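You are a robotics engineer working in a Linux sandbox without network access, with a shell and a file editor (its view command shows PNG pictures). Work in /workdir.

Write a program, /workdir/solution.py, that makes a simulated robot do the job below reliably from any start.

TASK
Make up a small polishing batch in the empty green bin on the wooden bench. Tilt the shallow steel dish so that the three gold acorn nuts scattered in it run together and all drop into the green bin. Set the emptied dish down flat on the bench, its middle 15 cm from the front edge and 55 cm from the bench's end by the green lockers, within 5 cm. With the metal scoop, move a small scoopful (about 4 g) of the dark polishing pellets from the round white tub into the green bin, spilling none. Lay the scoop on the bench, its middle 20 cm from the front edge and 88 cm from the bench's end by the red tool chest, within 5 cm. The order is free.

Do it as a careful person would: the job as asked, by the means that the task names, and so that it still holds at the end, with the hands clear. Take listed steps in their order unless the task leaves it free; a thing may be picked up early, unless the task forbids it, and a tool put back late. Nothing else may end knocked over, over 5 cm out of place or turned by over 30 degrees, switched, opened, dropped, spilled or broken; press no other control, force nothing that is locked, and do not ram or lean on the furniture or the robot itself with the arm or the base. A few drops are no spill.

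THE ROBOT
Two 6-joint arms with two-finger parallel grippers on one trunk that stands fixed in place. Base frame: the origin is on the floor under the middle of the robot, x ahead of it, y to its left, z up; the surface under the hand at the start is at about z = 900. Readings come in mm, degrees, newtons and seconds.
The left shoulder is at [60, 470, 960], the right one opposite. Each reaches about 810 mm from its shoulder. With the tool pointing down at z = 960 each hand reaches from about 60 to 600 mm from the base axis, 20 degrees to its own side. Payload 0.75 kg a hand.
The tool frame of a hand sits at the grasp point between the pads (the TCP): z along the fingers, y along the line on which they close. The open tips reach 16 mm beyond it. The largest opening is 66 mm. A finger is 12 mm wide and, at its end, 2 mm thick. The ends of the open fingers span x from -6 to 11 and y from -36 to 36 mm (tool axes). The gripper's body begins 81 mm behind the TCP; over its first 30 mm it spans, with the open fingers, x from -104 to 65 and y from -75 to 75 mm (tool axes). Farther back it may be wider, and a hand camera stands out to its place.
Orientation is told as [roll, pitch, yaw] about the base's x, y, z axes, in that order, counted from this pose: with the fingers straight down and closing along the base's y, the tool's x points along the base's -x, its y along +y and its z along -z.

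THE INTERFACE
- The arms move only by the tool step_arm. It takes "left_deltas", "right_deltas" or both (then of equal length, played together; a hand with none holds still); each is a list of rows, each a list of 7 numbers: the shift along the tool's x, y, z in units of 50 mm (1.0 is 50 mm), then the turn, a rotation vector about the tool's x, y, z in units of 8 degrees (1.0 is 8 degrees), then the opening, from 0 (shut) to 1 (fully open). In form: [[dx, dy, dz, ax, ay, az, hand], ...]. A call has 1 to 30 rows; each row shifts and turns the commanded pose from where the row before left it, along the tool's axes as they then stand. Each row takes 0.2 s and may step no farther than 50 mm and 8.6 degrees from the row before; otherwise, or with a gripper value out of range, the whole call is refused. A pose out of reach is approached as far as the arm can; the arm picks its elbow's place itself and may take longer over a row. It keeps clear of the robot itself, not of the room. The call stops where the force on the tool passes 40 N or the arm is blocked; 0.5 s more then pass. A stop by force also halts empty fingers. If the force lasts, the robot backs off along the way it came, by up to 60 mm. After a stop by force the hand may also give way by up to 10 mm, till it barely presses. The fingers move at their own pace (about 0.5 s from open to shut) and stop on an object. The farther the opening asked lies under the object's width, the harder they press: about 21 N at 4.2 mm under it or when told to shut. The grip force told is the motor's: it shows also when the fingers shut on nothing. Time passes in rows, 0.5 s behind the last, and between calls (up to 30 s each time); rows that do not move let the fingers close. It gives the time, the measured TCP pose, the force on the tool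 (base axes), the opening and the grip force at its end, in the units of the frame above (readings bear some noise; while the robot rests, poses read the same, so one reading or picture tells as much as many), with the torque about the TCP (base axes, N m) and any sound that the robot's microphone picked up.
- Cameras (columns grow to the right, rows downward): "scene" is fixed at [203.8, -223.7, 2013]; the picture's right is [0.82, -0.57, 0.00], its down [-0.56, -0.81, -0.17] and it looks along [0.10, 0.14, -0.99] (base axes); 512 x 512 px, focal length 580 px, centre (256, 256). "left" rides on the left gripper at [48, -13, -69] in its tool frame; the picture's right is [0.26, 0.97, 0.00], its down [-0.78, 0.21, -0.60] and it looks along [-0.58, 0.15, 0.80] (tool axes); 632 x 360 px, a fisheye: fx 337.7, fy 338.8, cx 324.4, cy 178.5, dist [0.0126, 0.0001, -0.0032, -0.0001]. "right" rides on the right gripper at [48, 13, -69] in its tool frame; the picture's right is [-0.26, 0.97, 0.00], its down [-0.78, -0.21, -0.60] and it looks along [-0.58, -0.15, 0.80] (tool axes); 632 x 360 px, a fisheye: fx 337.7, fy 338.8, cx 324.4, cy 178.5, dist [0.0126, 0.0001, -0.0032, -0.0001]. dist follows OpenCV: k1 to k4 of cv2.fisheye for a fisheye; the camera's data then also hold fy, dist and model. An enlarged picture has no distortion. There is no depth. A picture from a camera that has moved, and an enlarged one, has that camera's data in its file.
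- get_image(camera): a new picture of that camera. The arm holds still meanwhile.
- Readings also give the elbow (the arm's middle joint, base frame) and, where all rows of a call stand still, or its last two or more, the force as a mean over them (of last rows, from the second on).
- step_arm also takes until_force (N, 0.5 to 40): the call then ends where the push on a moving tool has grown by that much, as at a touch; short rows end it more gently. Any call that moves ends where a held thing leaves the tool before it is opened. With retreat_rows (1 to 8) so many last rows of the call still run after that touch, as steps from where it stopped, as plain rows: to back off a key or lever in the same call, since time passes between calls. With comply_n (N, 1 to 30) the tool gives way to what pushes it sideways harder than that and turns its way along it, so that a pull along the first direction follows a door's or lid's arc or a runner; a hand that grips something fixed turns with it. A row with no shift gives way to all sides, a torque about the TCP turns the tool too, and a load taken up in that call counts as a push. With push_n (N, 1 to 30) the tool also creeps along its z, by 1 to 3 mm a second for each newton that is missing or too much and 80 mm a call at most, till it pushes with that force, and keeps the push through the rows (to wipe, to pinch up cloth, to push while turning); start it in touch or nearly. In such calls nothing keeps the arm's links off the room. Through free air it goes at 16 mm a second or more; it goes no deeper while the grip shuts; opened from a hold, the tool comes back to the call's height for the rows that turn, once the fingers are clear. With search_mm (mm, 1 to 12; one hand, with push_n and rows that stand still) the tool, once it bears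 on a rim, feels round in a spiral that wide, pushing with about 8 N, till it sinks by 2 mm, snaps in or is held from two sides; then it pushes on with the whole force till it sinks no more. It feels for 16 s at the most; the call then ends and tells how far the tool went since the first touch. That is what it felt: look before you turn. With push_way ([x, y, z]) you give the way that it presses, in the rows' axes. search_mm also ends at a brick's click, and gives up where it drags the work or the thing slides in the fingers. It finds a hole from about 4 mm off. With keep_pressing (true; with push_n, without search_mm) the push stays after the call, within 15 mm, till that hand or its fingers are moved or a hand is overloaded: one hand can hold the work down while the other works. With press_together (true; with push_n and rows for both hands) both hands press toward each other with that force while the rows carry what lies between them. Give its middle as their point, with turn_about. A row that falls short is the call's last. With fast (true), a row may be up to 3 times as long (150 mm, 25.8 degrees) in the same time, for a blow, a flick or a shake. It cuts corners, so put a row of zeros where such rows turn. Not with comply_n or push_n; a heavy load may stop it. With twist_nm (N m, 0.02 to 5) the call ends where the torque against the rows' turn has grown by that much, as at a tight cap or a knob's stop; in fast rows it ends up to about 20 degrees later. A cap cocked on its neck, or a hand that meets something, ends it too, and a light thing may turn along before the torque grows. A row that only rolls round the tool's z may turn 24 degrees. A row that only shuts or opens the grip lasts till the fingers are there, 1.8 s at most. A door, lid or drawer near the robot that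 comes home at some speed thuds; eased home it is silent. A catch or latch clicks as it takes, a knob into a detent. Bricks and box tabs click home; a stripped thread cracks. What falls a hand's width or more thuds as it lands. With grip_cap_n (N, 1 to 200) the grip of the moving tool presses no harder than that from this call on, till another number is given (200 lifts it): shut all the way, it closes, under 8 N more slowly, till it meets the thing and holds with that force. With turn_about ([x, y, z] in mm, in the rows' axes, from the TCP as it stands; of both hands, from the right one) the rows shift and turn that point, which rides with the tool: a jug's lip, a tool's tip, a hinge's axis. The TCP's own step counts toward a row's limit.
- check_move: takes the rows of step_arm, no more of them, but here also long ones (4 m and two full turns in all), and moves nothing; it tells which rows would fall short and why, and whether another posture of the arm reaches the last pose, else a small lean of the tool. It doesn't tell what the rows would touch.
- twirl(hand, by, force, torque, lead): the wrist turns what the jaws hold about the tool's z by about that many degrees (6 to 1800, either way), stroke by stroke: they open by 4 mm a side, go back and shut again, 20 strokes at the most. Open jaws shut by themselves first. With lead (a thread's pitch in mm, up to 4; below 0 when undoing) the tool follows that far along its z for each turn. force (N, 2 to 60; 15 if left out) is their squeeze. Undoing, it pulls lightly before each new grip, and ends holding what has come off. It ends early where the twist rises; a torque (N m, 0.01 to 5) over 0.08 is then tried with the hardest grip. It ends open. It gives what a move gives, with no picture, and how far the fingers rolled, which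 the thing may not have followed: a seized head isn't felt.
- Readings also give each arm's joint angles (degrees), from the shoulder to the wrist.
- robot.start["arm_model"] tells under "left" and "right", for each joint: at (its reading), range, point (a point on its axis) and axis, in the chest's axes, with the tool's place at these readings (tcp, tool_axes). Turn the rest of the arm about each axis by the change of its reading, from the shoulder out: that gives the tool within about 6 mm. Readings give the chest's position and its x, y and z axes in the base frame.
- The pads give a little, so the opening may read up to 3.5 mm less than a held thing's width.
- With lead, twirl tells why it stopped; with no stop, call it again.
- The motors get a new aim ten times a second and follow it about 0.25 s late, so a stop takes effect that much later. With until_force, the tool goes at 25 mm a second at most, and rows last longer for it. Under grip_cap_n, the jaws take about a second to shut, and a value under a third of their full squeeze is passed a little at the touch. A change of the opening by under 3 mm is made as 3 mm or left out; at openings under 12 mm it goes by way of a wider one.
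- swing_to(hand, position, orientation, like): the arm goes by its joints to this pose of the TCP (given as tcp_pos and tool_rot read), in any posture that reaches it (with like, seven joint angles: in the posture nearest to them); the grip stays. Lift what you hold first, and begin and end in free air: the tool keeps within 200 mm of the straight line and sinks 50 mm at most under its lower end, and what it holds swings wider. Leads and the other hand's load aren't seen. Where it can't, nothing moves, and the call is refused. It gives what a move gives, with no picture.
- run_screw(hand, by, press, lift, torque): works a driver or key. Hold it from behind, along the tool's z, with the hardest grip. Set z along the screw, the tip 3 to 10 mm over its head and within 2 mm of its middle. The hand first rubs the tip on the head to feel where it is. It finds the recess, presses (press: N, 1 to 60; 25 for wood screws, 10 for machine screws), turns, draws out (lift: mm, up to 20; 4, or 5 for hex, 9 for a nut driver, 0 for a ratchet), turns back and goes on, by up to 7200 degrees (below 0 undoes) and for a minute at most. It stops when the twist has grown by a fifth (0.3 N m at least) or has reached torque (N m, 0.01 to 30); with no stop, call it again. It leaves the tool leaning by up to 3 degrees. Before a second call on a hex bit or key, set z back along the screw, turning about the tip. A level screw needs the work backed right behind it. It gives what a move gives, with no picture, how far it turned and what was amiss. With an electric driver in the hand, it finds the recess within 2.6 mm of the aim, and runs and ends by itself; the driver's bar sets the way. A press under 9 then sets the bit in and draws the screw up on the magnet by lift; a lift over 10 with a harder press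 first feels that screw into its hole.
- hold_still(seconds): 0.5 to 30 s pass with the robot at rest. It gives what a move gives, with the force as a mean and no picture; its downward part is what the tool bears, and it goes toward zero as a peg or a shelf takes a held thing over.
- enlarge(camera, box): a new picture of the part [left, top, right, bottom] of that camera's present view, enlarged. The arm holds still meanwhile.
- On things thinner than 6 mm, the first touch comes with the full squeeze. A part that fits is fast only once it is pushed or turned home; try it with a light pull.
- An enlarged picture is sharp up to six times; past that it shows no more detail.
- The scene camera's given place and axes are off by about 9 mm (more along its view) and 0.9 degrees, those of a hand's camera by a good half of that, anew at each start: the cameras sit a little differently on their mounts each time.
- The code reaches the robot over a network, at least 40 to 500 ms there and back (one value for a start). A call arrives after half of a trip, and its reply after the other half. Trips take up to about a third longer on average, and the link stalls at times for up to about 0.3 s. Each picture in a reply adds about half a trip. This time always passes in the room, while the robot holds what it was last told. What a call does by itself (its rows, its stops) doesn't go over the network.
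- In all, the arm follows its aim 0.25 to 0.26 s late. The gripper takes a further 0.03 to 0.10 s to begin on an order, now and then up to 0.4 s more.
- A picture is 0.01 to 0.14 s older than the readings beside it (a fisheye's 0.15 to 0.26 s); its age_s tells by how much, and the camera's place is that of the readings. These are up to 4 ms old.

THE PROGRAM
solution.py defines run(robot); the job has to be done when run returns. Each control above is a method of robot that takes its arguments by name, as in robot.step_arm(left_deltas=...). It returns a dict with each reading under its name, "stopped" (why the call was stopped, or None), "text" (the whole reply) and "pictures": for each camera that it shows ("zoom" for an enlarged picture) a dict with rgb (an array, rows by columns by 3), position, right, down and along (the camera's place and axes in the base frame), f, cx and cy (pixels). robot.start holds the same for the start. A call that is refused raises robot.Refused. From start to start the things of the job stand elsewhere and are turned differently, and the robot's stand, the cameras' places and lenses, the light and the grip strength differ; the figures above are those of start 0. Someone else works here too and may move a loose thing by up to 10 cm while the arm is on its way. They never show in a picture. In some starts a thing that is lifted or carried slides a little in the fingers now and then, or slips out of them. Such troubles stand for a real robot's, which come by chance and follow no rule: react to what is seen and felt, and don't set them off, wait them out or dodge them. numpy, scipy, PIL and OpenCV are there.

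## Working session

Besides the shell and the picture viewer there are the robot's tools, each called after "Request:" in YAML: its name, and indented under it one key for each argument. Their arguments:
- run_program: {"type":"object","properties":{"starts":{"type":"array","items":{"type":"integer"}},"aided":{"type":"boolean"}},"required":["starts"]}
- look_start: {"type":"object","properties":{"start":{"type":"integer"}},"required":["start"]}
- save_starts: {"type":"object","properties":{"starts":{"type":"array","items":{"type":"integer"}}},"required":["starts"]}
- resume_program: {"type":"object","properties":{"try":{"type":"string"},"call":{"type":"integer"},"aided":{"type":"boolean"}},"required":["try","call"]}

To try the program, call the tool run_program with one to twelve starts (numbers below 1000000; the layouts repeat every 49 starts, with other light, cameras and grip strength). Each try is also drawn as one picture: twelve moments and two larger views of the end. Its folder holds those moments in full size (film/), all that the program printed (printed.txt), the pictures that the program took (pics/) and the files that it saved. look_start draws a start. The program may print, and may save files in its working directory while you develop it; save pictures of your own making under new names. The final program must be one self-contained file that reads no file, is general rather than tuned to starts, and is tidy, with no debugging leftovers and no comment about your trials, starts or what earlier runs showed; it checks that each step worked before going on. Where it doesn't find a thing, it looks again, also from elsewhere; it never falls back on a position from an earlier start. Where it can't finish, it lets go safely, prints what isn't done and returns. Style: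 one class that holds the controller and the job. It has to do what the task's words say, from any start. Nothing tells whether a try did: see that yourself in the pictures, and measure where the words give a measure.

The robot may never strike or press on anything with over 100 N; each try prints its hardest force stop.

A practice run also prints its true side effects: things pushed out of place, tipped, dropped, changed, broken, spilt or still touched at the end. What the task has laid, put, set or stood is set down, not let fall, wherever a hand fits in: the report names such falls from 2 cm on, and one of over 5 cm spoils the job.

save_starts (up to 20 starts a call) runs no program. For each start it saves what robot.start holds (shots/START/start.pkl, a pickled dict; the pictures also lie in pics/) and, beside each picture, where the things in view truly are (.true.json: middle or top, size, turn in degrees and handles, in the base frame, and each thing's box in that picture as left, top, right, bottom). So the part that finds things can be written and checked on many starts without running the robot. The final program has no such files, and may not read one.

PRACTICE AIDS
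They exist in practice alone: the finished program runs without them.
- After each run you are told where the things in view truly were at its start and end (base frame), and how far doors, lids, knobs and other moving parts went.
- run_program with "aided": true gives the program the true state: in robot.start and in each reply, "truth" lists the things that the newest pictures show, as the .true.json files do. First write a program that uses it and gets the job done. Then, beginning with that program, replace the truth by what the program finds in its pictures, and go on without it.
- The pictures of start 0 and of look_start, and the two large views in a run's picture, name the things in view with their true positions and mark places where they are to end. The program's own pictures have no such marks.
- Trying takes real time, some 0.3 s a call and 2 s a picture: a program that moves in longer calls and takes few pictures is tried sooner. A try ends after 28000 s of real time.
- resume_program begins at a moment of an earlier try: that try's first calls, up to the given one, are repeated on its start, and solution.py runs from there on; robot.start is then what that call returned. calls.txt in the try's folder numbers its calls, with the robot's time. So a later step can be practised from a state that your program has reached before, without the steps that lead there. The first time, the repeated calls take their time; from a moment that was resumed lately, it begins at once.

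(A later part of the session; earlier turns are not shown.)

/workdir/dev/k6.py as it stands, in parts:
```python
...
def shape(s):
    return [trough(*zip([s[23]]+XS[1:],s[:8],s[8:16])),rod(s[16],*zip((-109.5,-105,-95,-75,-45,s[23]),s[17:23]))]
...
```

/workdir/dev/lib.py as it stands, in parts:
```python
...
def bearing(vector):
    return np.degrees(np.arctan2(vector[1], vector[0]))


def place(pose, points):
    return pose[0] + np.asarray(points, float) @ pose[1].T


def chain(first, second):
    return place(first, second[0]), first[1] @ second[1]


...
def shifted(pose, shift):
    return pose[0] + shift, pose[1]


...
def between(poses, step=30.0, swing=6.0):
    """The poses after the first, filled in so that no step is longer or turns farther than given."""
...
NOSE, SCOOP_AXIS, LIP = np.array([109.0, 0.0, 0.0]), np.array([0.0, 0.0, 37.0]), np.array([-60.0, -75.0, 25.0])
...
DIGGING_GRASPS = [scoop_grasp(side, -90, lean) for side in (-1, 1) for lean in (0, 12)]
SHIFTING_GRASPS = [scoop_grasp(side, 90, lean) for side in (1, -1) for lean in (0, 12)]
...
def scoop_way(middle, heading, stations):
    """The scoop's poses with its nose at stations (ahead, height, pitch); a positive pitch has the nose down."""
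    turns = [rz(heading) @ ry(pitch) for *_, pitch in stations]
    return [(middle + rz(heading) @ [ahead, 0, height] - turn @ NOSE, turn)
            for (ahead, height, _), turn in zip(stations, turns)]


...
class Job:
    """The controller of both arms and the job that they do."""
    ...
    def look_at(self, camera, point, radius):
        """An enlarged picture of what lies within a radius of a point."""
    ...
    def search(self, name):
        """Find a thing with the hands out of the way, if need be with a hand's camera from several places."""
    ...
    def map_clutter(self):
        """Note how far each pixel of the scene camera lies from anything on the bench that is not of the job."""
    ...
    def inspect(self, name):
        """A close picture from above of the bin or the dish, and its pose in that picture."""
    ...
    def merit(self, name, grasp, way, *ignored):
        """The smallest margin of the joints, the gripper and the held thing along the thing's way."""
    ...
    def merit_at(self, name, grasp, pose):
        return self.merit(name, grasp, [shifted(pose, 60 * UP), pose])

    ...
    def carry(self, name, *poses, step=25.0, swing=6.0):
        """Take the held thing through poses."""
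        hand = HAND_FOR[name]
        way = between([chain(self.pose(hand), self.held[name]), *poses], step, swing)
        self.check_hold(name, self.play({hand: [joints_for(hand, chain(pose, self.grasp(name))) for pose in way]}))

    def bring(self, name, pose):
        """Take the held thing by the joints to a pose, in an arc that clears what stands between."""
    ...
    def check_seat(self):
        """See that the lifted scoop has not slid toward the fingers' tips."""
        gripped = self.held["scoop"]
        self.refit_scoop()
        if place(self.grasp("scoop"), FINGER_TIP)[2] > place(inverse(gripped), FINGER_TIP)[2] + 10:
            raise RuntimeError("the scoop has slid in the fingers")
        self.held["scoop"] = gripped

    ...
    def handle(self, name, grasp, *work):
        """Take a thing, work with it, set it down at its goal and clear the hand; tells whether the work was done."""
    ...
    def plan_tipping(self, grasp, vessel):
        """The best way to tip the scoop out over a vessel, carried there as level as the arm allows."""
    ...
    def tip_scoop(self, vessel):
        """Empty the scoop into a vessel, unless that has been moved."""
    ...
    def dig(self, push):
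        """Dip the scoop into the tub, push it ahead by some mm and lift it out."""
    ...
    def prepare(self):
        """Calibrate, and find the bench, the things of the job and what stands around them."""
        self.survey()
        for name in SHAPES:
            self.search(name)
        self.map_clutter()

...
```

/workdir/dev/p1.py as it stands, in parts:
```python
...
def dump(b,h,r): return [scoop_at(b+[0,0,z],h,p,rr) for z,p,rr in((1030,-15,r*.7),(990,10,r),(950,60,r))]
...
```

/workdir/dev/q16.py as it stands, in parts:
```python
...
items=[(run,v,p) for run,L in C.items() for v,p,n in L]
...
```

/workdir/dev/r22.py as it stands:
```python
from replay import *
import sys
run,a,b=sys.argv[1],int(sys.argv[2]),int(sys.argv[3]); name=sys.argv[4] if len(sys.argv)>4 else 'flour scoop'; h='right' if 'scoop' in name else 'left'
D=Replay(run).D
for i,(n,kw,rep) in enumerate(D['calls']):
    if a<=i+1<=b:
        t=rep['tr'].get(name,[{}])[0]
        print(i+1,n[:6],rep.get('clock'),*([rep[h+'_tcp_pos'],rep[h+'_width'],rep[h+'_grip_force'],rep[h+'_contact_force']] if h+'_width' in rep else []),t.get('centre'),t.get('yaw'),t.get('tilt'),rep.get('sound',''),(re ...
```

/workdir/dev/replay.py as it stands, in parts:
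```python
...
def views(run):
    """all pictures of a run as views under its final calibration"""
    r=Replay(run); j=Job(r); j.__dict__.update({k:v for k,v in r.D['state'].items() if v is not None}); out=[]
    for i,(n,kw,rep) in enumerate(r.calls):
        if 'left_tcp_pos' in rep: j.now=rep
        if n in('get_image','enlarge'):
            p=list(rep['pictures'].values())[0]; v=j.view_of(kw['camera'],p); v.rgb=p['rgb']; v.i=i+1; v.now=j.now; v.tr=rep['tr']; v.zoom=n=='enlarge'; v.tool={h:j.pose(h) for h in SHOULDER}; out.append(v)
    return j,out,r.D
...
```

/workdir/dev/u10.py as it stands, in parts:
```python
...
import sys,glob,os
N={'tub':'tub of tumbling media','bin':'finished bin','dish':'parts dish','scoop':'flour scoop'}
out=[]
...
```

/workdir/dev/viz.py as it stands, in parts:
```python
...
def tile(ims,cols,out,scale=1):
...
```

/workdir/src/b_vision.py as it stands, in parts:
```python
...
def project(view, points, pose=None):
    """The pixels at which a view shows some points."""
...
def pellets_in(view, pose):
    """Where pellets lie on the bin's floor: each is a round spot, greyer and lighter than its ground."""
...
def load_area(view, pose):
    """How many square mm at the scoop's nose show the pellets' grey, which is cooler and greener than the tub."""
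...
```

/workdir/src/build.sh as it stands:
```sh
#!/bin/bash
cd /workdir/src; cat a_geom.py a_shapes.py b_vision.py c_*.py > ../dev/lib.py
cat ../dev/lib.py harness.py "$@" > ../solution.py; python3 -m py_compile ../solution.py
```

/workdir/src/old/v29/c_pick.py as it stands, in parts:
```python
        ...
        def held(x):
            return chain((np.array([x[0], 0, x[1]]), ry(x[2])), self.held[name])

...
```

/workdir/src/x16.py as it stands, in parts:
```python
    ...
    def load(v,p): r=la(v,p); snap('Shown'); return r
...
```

View /workdir/dev/m.png

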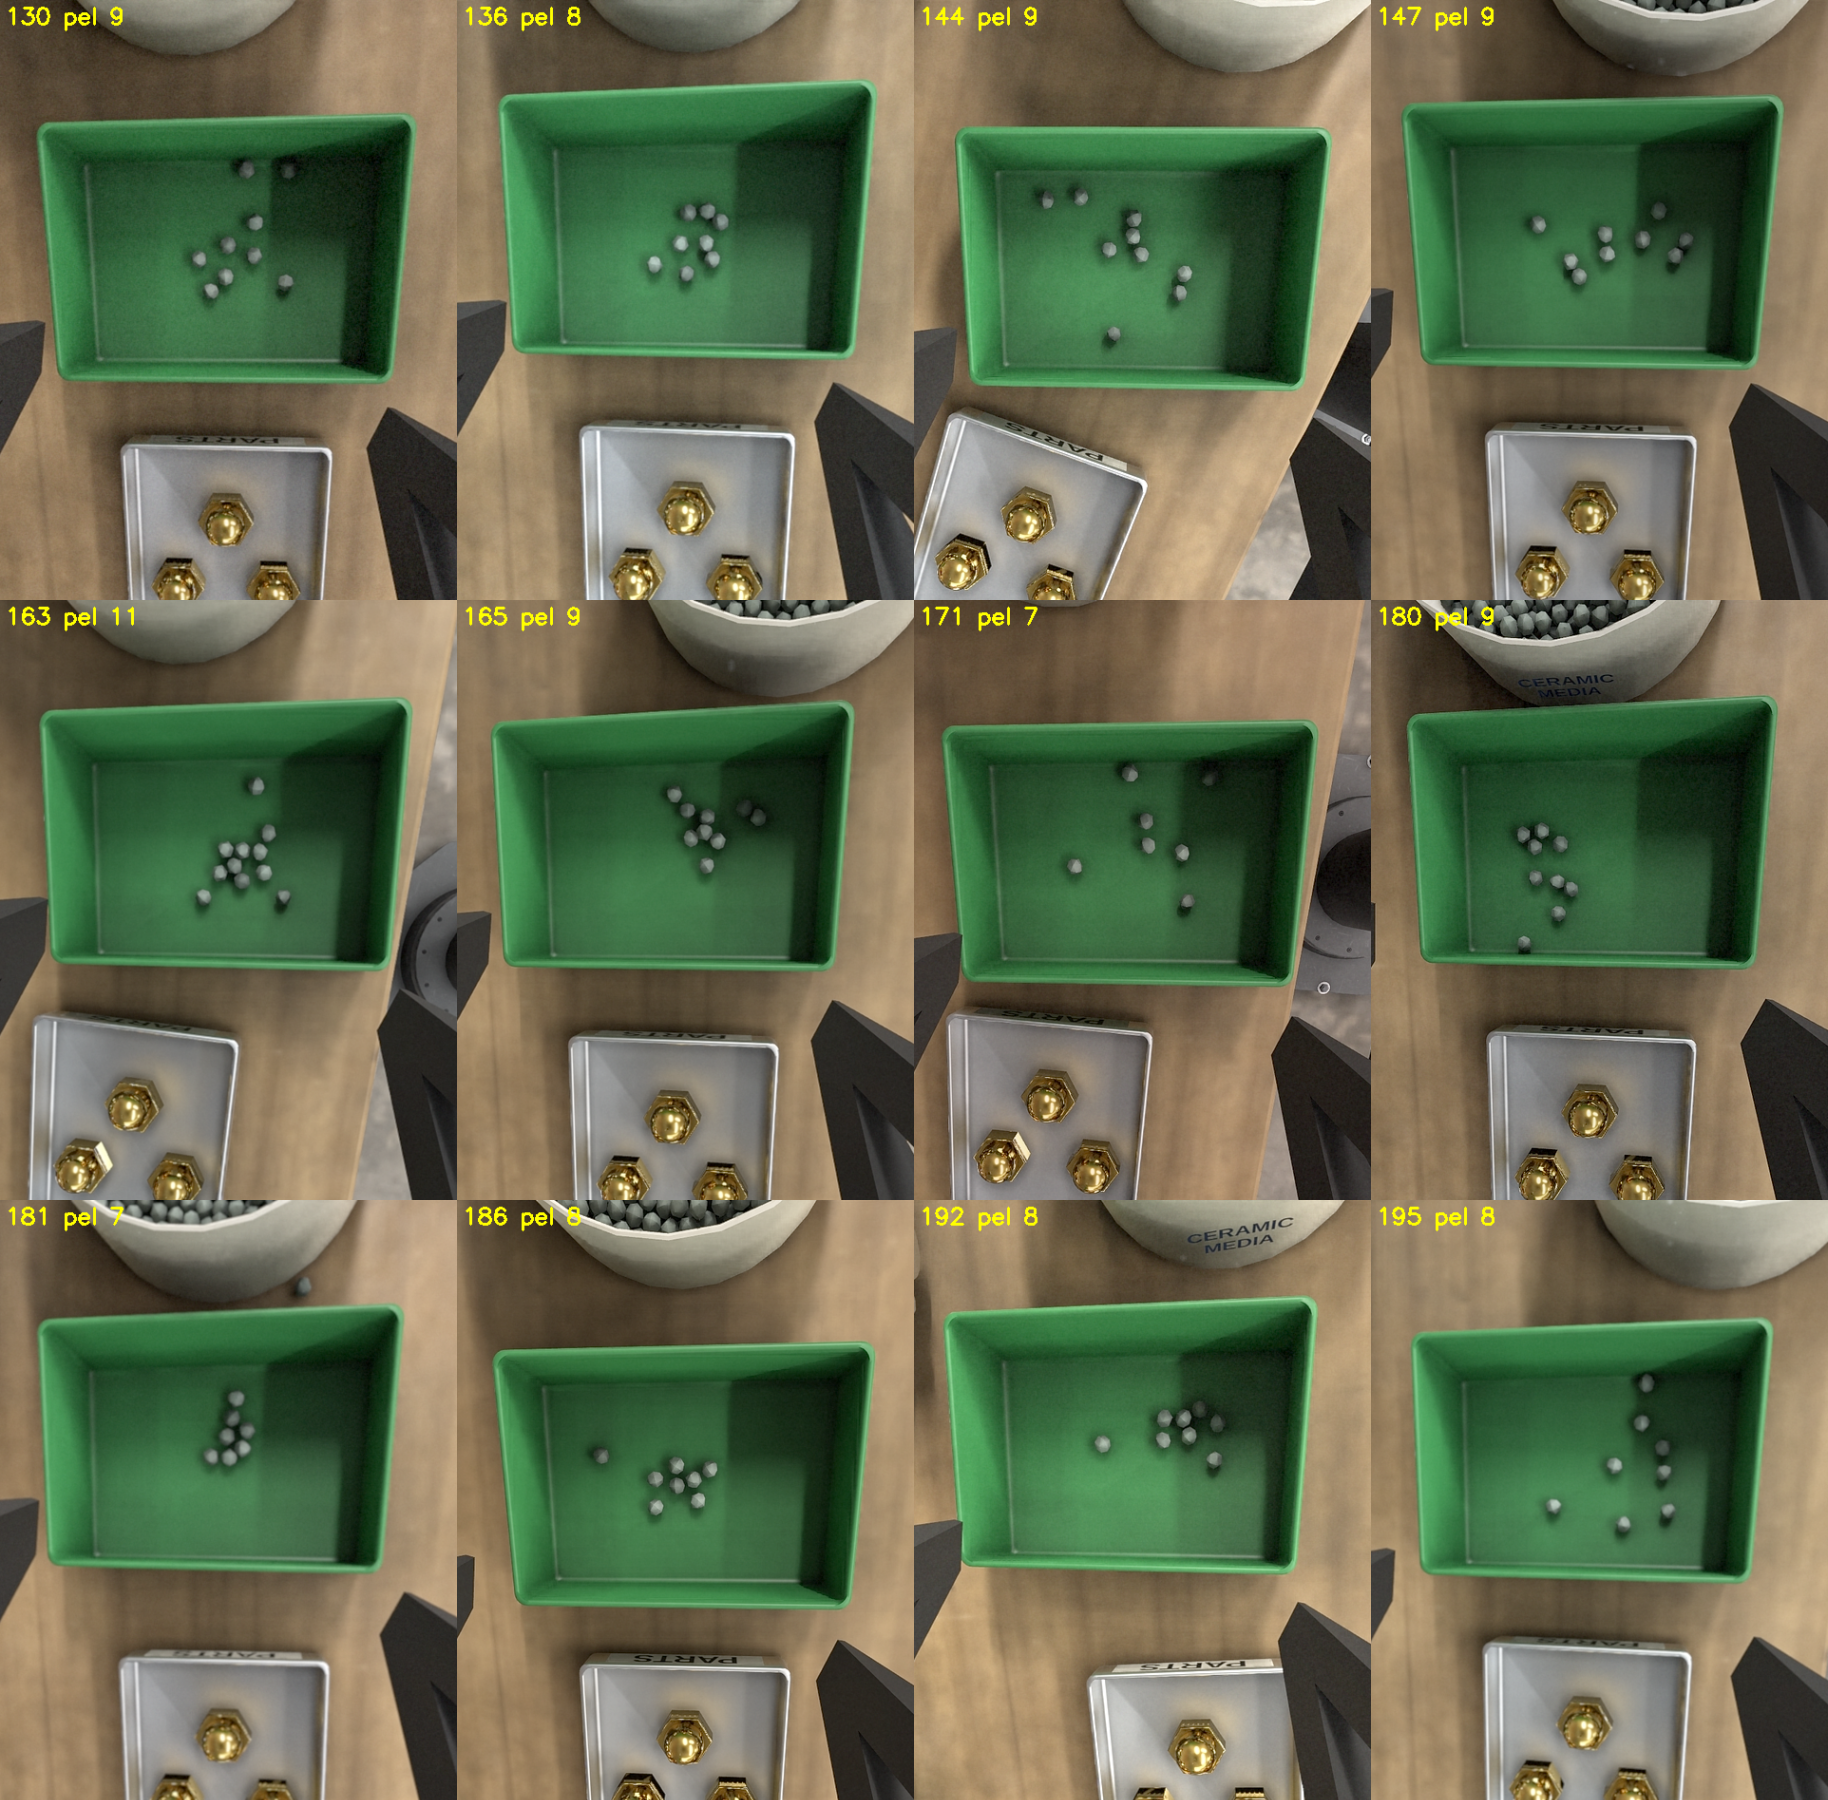

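```bash
cd /workdir/dev; python3 r22.py 040_start181 96 116 | cut -c1-170; cat > u24.py <<'E'
from replay import *
import sys,os
run=sys.argv[1]; j,vs,D=views(run); ims=[]
for v in vs:
    if int(sys.argv[2])<=v.i<=int(sys.argv[3]):
        im=np.uint8(255*(v.rgb/255.)**.7)
        if not v.zoom:
            t=[c[2]['tr']['tub of tumbling media'][0]['centre'] for c in D['calls'] if 'tub of tumbling media' in c[2]['tr']][-1]
            u=project(v,np.array(t)+[0,80,20]).astype(int); r=100 if v.camera=='scene' else 130
            x,y=np.clip(u-r,0,np.array(im.shape[1::-1])-2*r); im=im[y:y+2*r,x:x+2*r]
        im=cv2.resize(im,(600,600),interpolation=cv2.INTER_CUBIC); cv2.putText(im,'%d %s'%(v.i,v.camera),(5,25),0,.8,(255,255,0),2); ims.append(im)
if os.path.exists('m.png'): os.remove('m.png')
tile(ims,3,'m.png',1)
E
python3 u24.py 040_start181 96 110
```

```text
96 step_a 149.5 [467.3, -120.0, 1086.3] 1.7 32.8 [4.8, 5.8, 3.3] [480.0, -144.0, 1068.0] 2.0 78  
97 step_a 150.8 [464.3, -119.5, 1077.7] 1.7 32.8 [2.3, 2.5, 4.8] [478.0, -143.0, 1060.0] 0.0 78  
98 step_a 155.6 [532.8, -120.5, 1035.8] 1.7 32.8 [-16.7, -16.0, -7.8] [531.0, -147.0, 1011.0] 0.0 46  
99 step_a 160.5 [510.4, -114.2, 1131.8] 1.7 32.8 [16.6, 20.2, 8.0] [512.0, -141.0, 1107.0] 2.0 56  
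100 step_a 161.9 [504.2, -113.0, 1157.3] 1.7 32.9 [14.8, 20.0, 7.4] [509.0, -139.0, 1131.0] 6.0 56  
101 enlarg None [509.0, -139.0, 1131.0] 6.0 56  
102 step_a 166.7 [496.8, 65.1, 1134.7] 1.7 33.2 [-15.6, -26.5, -9.5] [516.0, 45.0, 1106.0] 30.0 66  
103 get_im None [516.0, 45.0, 1106.0] 30.0 66  
104 get_im None [516.0, 46.0, 1106.0] 30.0 66  
105 step_a 172.3 [421.3, 6.8, 1070.5] 1.7 33.5 [2.1, 3.6, 4.9] [450.0, 1.0, 1063.0] -151.0 114  
106 hold_s 174.5 [421.4, 6.7, 1069.6] 1.7 32.9 [0.8, 3.0, 5.4] [450.0, 0.0, 1062.0] -151.0 114  
107 step_a 177.1 [477.1, 48.6, 1138.1] 1.7 32.8 [-1.5, -1.9, -9.4] [502.0, 32.0, 1115.0] 31.0 81  
108 step_a 183.1 [523.5, -339.8, 1117.5] 1.7 33.2 [-16.1, -4.5, -10.4] [535.0, -370.0, 1103.0] 61.0 12  
109 step_a 185.4 [524.4, -334.8, 976.3] 1.7 32.9 [6.9, 1.8, 5.6] [536.0, -367.0, 963.0] 61.0 12  
110 get_im None [536.0, -367.0, 963.0] 61.0 12  
111 step_a 187.3 [520.9, -336.9, 945.6] 1.7 33.6 [6.8, 3.1, 4.7] [532.0, -369.0, 932.0] 60.0 11  
112 step_a 189.0 [521.2, -335.2, 937.2] 1.7 33.0 [3.7, 1.0, 6.3] [533.0, -367.0, 923.0] 61.0 12  
113 step_a 190.2 [520.8, -335.6, 935.7] 22.8 0.1 [5.6, 1.7, 5.5] [529.0, -366.0, 921.0] 61.0 22  
114 step_a 192.5 [520.3, -335.6, 1001.8] 22.8 0.1 [-1.3, -1.1, -9.6] [530.0, -366.0, 921.0] 61.0 21  
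115 step_a 194.3 [517.5, -337.3, 1115.8] 22.8 0.0 [-27.0, -8.4, -17.6] [530.0, -366.0, 921.0] 61.0 21  
116 step_a 201.0 [326.7, -622.9, 1218.9] 22.8 0.1 [12.8, -6.0, 14.7] [530.0, -366.0, 921.0] 61.0 21  
```

View /workdir/dev/m.png

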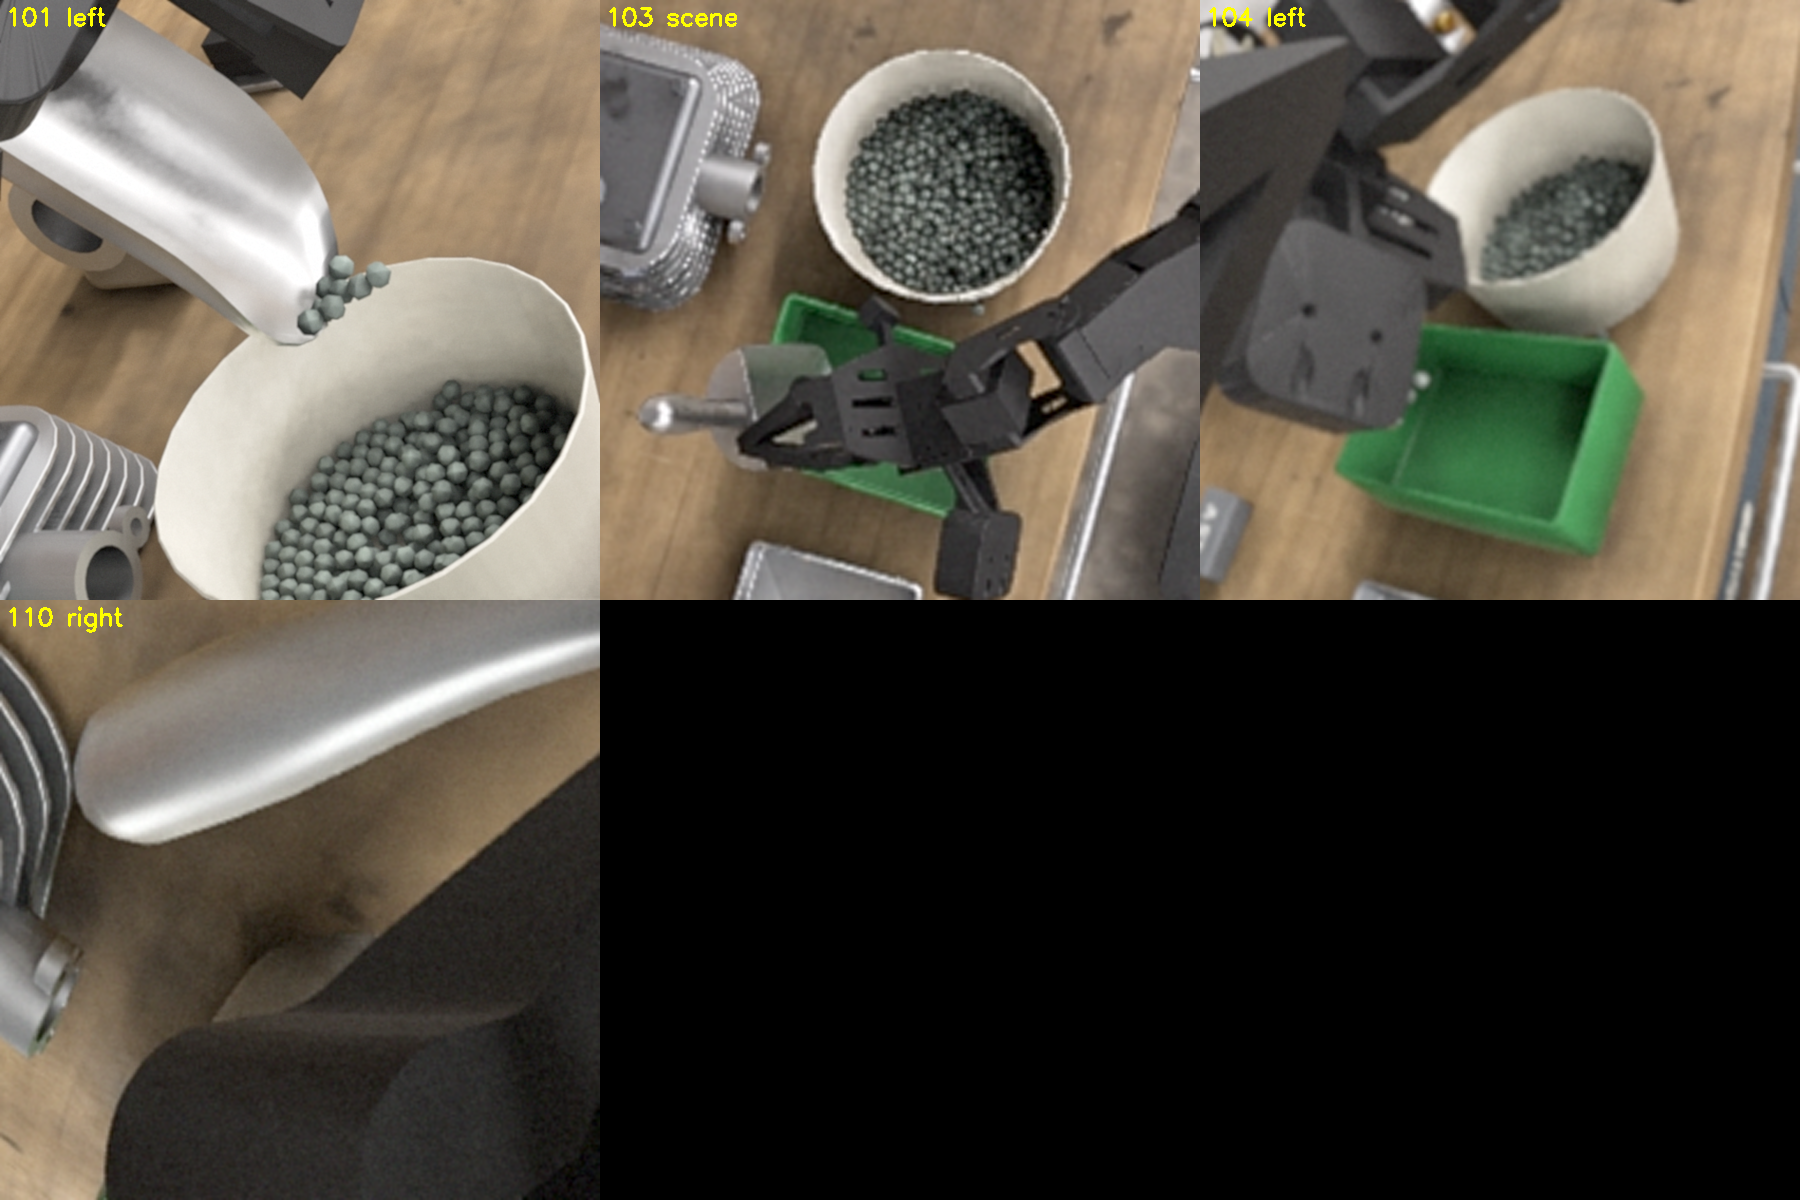

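```bash
cd /workdir/dev; cat > u25.py <<'E'
from replay import *
C=pickle.load(open('clut.pkl','rb')); seen=set()
for run,c in list(C.items())[::-1]:
    if int(run[9:])%49 in seen: continue
    seen.add(int(run[9:])%49)
    if len(seen)%3: continue
    class R: start=None
    j=Job(R); j.things=c['things']; j.front=c['front']; j.ends=c['ends']; j.look=lambda cam:c['view']; j.map_clutter()
    tub,b=j.things['tub'][0],j.things['bin'][0]; u=(b-tub)/np.linalg.norm(b-tub)
    shown,=scoop_way(tub,185,[(5,128,55)])
    for g in DIGGING_GRASPS[::2]:
        w=j.plan_tipping(g,'bin'); h=bearing(w[0][1][:,0])%360; p=np.degrees(np.arcsin(-w[0][1][2,0]))
        print(run[9:],b[:2].round(),'h',round(h),'p',round(p),end=' ')
        for pitch in (25,35,45,55,65):
            o=[]
            for hd in range(110,250,10):
                W=[shown,*scoop_way(tub,hd,[(0,128,pitch)]),*scoop_way(b-25*u,hd,[(0,105,pitch)]),w[0]]
                o.append((round(j.merit('scoop',g,between(W[:3],60,20)+W[3:],'bin')),hd))
            print(pitch,max(o),end=' ')
        print()
E
python3 u25.py
```

```text
142 [441.  26.] h 210 p 65 25 (-136, 110) 35 (-122, 240) 45 (-105, 240) 55 (9, 230) 65 (9, 240) 
142 [441.  26.] h 200 p 65 25 (-125, 120) 35 (-122, 220) 45 (-105, 230) 55 (12, 220) 65 (12, 240) 
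139 [348.  80.] h 230 p 60 25 (-133, 110) 35 (-122, 240) 45 (-104, 240) 55 (6, 240) 65 (6, 240) 
139 [348.  80.] h 220 p 60 25 (-123, 120) 35 (-120, 210) 45 (-104, 240) 55 (8, 240) 65 (8, 240) 
135 [422. -17.] h 210 p 55 25 (-120, 110) 35 (-106, 240) 45 (9, 240) 55 (9, 240) 65 (9, 240) 
135 [422. -17.] h 190 p 55 25 (-108, 110) 35 (-106, 220) 45 (10, 230) 55 (10, 240) 65 (10, 240) 
130 [371.  34.] h 210 p 60 25 (-124, 110) 35 (-112, 240) 45 (4, 240) 55 (10, 220) 65 (10, 220) 
130 [371.  34.] h 210 p 55 25 (-113, 110) 35 (-111, 220) 45 (5, 210) 55 (9, 220) 65 (9, 240) 
127 [373.  82.] h 220 p 65 25 (-138, 110) 35 (-127, 240) 45 (-109, 240) 55 (7, 240) 65 (7, 240) 
127 [373.  82.] h 210 p 65 25 (-127, 110) 35 (-125, 220) 45 (-108, 230) 55 (9, 240) 65 (9, 240) 
121 [419.  28.] h 210 p 65 25 (-131, 110) 35 (-118, 240) 45 (-100, 240) 55 (12, 240) 65 (12, 220) 
121 [419.  28.] h 200 p 60 25 (-120, 120) 35 (-117, 210) 45 (-100, 220) 55 (7, 240) 65 (7, 240) 
117 [440. -13.] h 210 p 60 25 (-125, 110) 35 (-111, 240) 45 (6, 240) 55 (13, 240) 65 (13, 210) 
117 [440. -13.] h 200 p 55 25 (-114, 120) 35 (-111, 220) 45 (6, 220) 55 (8, 240) 65 (8, 240) 
102 [393.  44.] h 210 p 65 25 (-130, 110) 35 (-118, 240) 45 (0, 240) 55 (11, 240) 65 (11, 220) 
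102 [393.  44.] h 200 p 60 25 (-119, 110) 35 (-117, 230) 45 (0, 230) 55 (7, 240) 65 (7, 240) 
48 [465.  79.] h 210 p 75 25 (-155, 110) 35 (-142, 240) 45 (-124, 240) 55 (-105, 240) 65 (4, 240) 
48 [465.  79.] h 200 p 75 25 (-144, 110) 35 (-141, 210) 45 (-124, 230) 55 (-106, 230) 65 (5, 240) 
2 [420.  85.] h 220 p 70 25 (-150, 110) 35 (-137, 240) 45 (-119, 240) 55 (-101, 240) 65 (7, 240) 
2 [420.  85.] h 210 p 70 25 (-139, 120) 35 (-136, 220) 45 (-119, 230) 55 (-101, 230) 65 (9, 240) 
27 [399.  93.] h 210 p 75 25 (-145, 110) 35 (-133, 240) 45 (-116, 240) 55 (3, 240) 65 (9, 240) 
27 [399.  93.] h 190 p 75 25 (-134, 110) 35 (-132, 220) 45 (-115, 230) 55 (2, 240) 65 (2, 240) 
11 [318. -30.] h 190 p 45 25 (3, 120) 35 (8, 240) 45 (8, 240) 55 (8, 240) 65 (8, 230) 
11 [318. -30.] h 170 p 45 25 (12, 150) 35 (14, 240) 45 (14, 240) 55 (14, 240) 65 (14, 210) 
3 [331.  38.] h 220 p 55 25 (-117, 110) 35 (-106, 240) 45 (10, 240) 55 (10, 240) 65 (10, 220) 
3 [331.  38.] h 220 p 50 25 (-107, 120) 35 (-105, 230) 45 (7, 240) 55 (7, 240) 65 (7, 240) 
10 [425. 106.] h 220 p 75 25 (-155, 110) 35 (-143, 240) 45 (-125, 240) 55 (-106, 240) 65 (8, 240) 
10 [425. 106.] h 210 p 75 25 (-144, 110) 35 (-142, 230) 45 (-125, 240) 55 (-106, 230) 65 (9, 240) 
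```

```bash
cd /workdir/src; cat > x17.py <<'E'
def experiment(j):
    j.prepare(); j.robot.calls.clear(); rec=[]; n=[0]
    def area(shown):
        j.carry('scoop',shown,step=12,swing=2)
        pose=chain(j.pose('right'),j.held['scoop']); v=j.look_at('left',place(pose,NOSE),55)
        u=project(v,place(pose,[104,0,14])).astype(int); x,y=np.clip(u-110,0,632-220)
        j.robot.calls.clear()
        return round(load_area(v,pose)),v.rgb[y:y+220,x:x+220].copy()
    def work():
        j.check_seat(); tub=j.things['tub'][0]
        shown,=scoop_way(tub,185,[(5,128,55)]); j.bring('scoop',shown); load=0
        w=j.plan_tipping(j.grasp('scoop'),'bin'); h=bearing(w[0][1][:,0]); p=np.degrees(np.arcsin(-w[0][1][2,0]))
        for d in range(5):
            j.dig(min(max(2*(8-load),0)+4,18)); j.carry('scoop',shown,step=15,swing=4)
            A=[area(shown)]; load=A[0][0]/35
            if load>=4.5:
                s=n[0]%2; n[0]+=1
                if s:
                    t,=scoop_way(tub,200,[(0,110,68)]); side=t[1][:,1]*6
                    j.carry('scoop',t,step=12,swing=2)
                    j.carry('scoop',*[shifted(t,k*side) for k in (1,-1,1,-1,0)])
                    A.append(area(shown))
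                j.carry('scoop',w[0],step=12,swing=2); A.append(area(shown)); load=A[-1][0]/35
                rec.append((s,round(p),A))
            if load>10 or load<0.5: j.tip_scoop('tub'); load=0
        j.tip_scoop('tub')
    for k in range(6):
        scoop=j.search('scoop'); j.search('tub')
        grasp=max(DIGGING_GRASPS,key=lambda g:min(j.merit_at('scoop',g,scoop),12))
        if j.merit_at('scoop',grasp,scoop)<-50:
            j.handle('scoop',max(SHIFTING_GRASPS,key=lambda g:j.merit_at('scoop',g,scoop))); continue
        j.handle('scoop',grasp,work)
        pickle.dump(rec,open('rec.pkl','wb'))
    j.robot.calls.clear()
    print('pel',len(pellets_in(*j.inspect('bin'))),len(rec))
E
./build.sh x17.py
```

```text
(no output)
```

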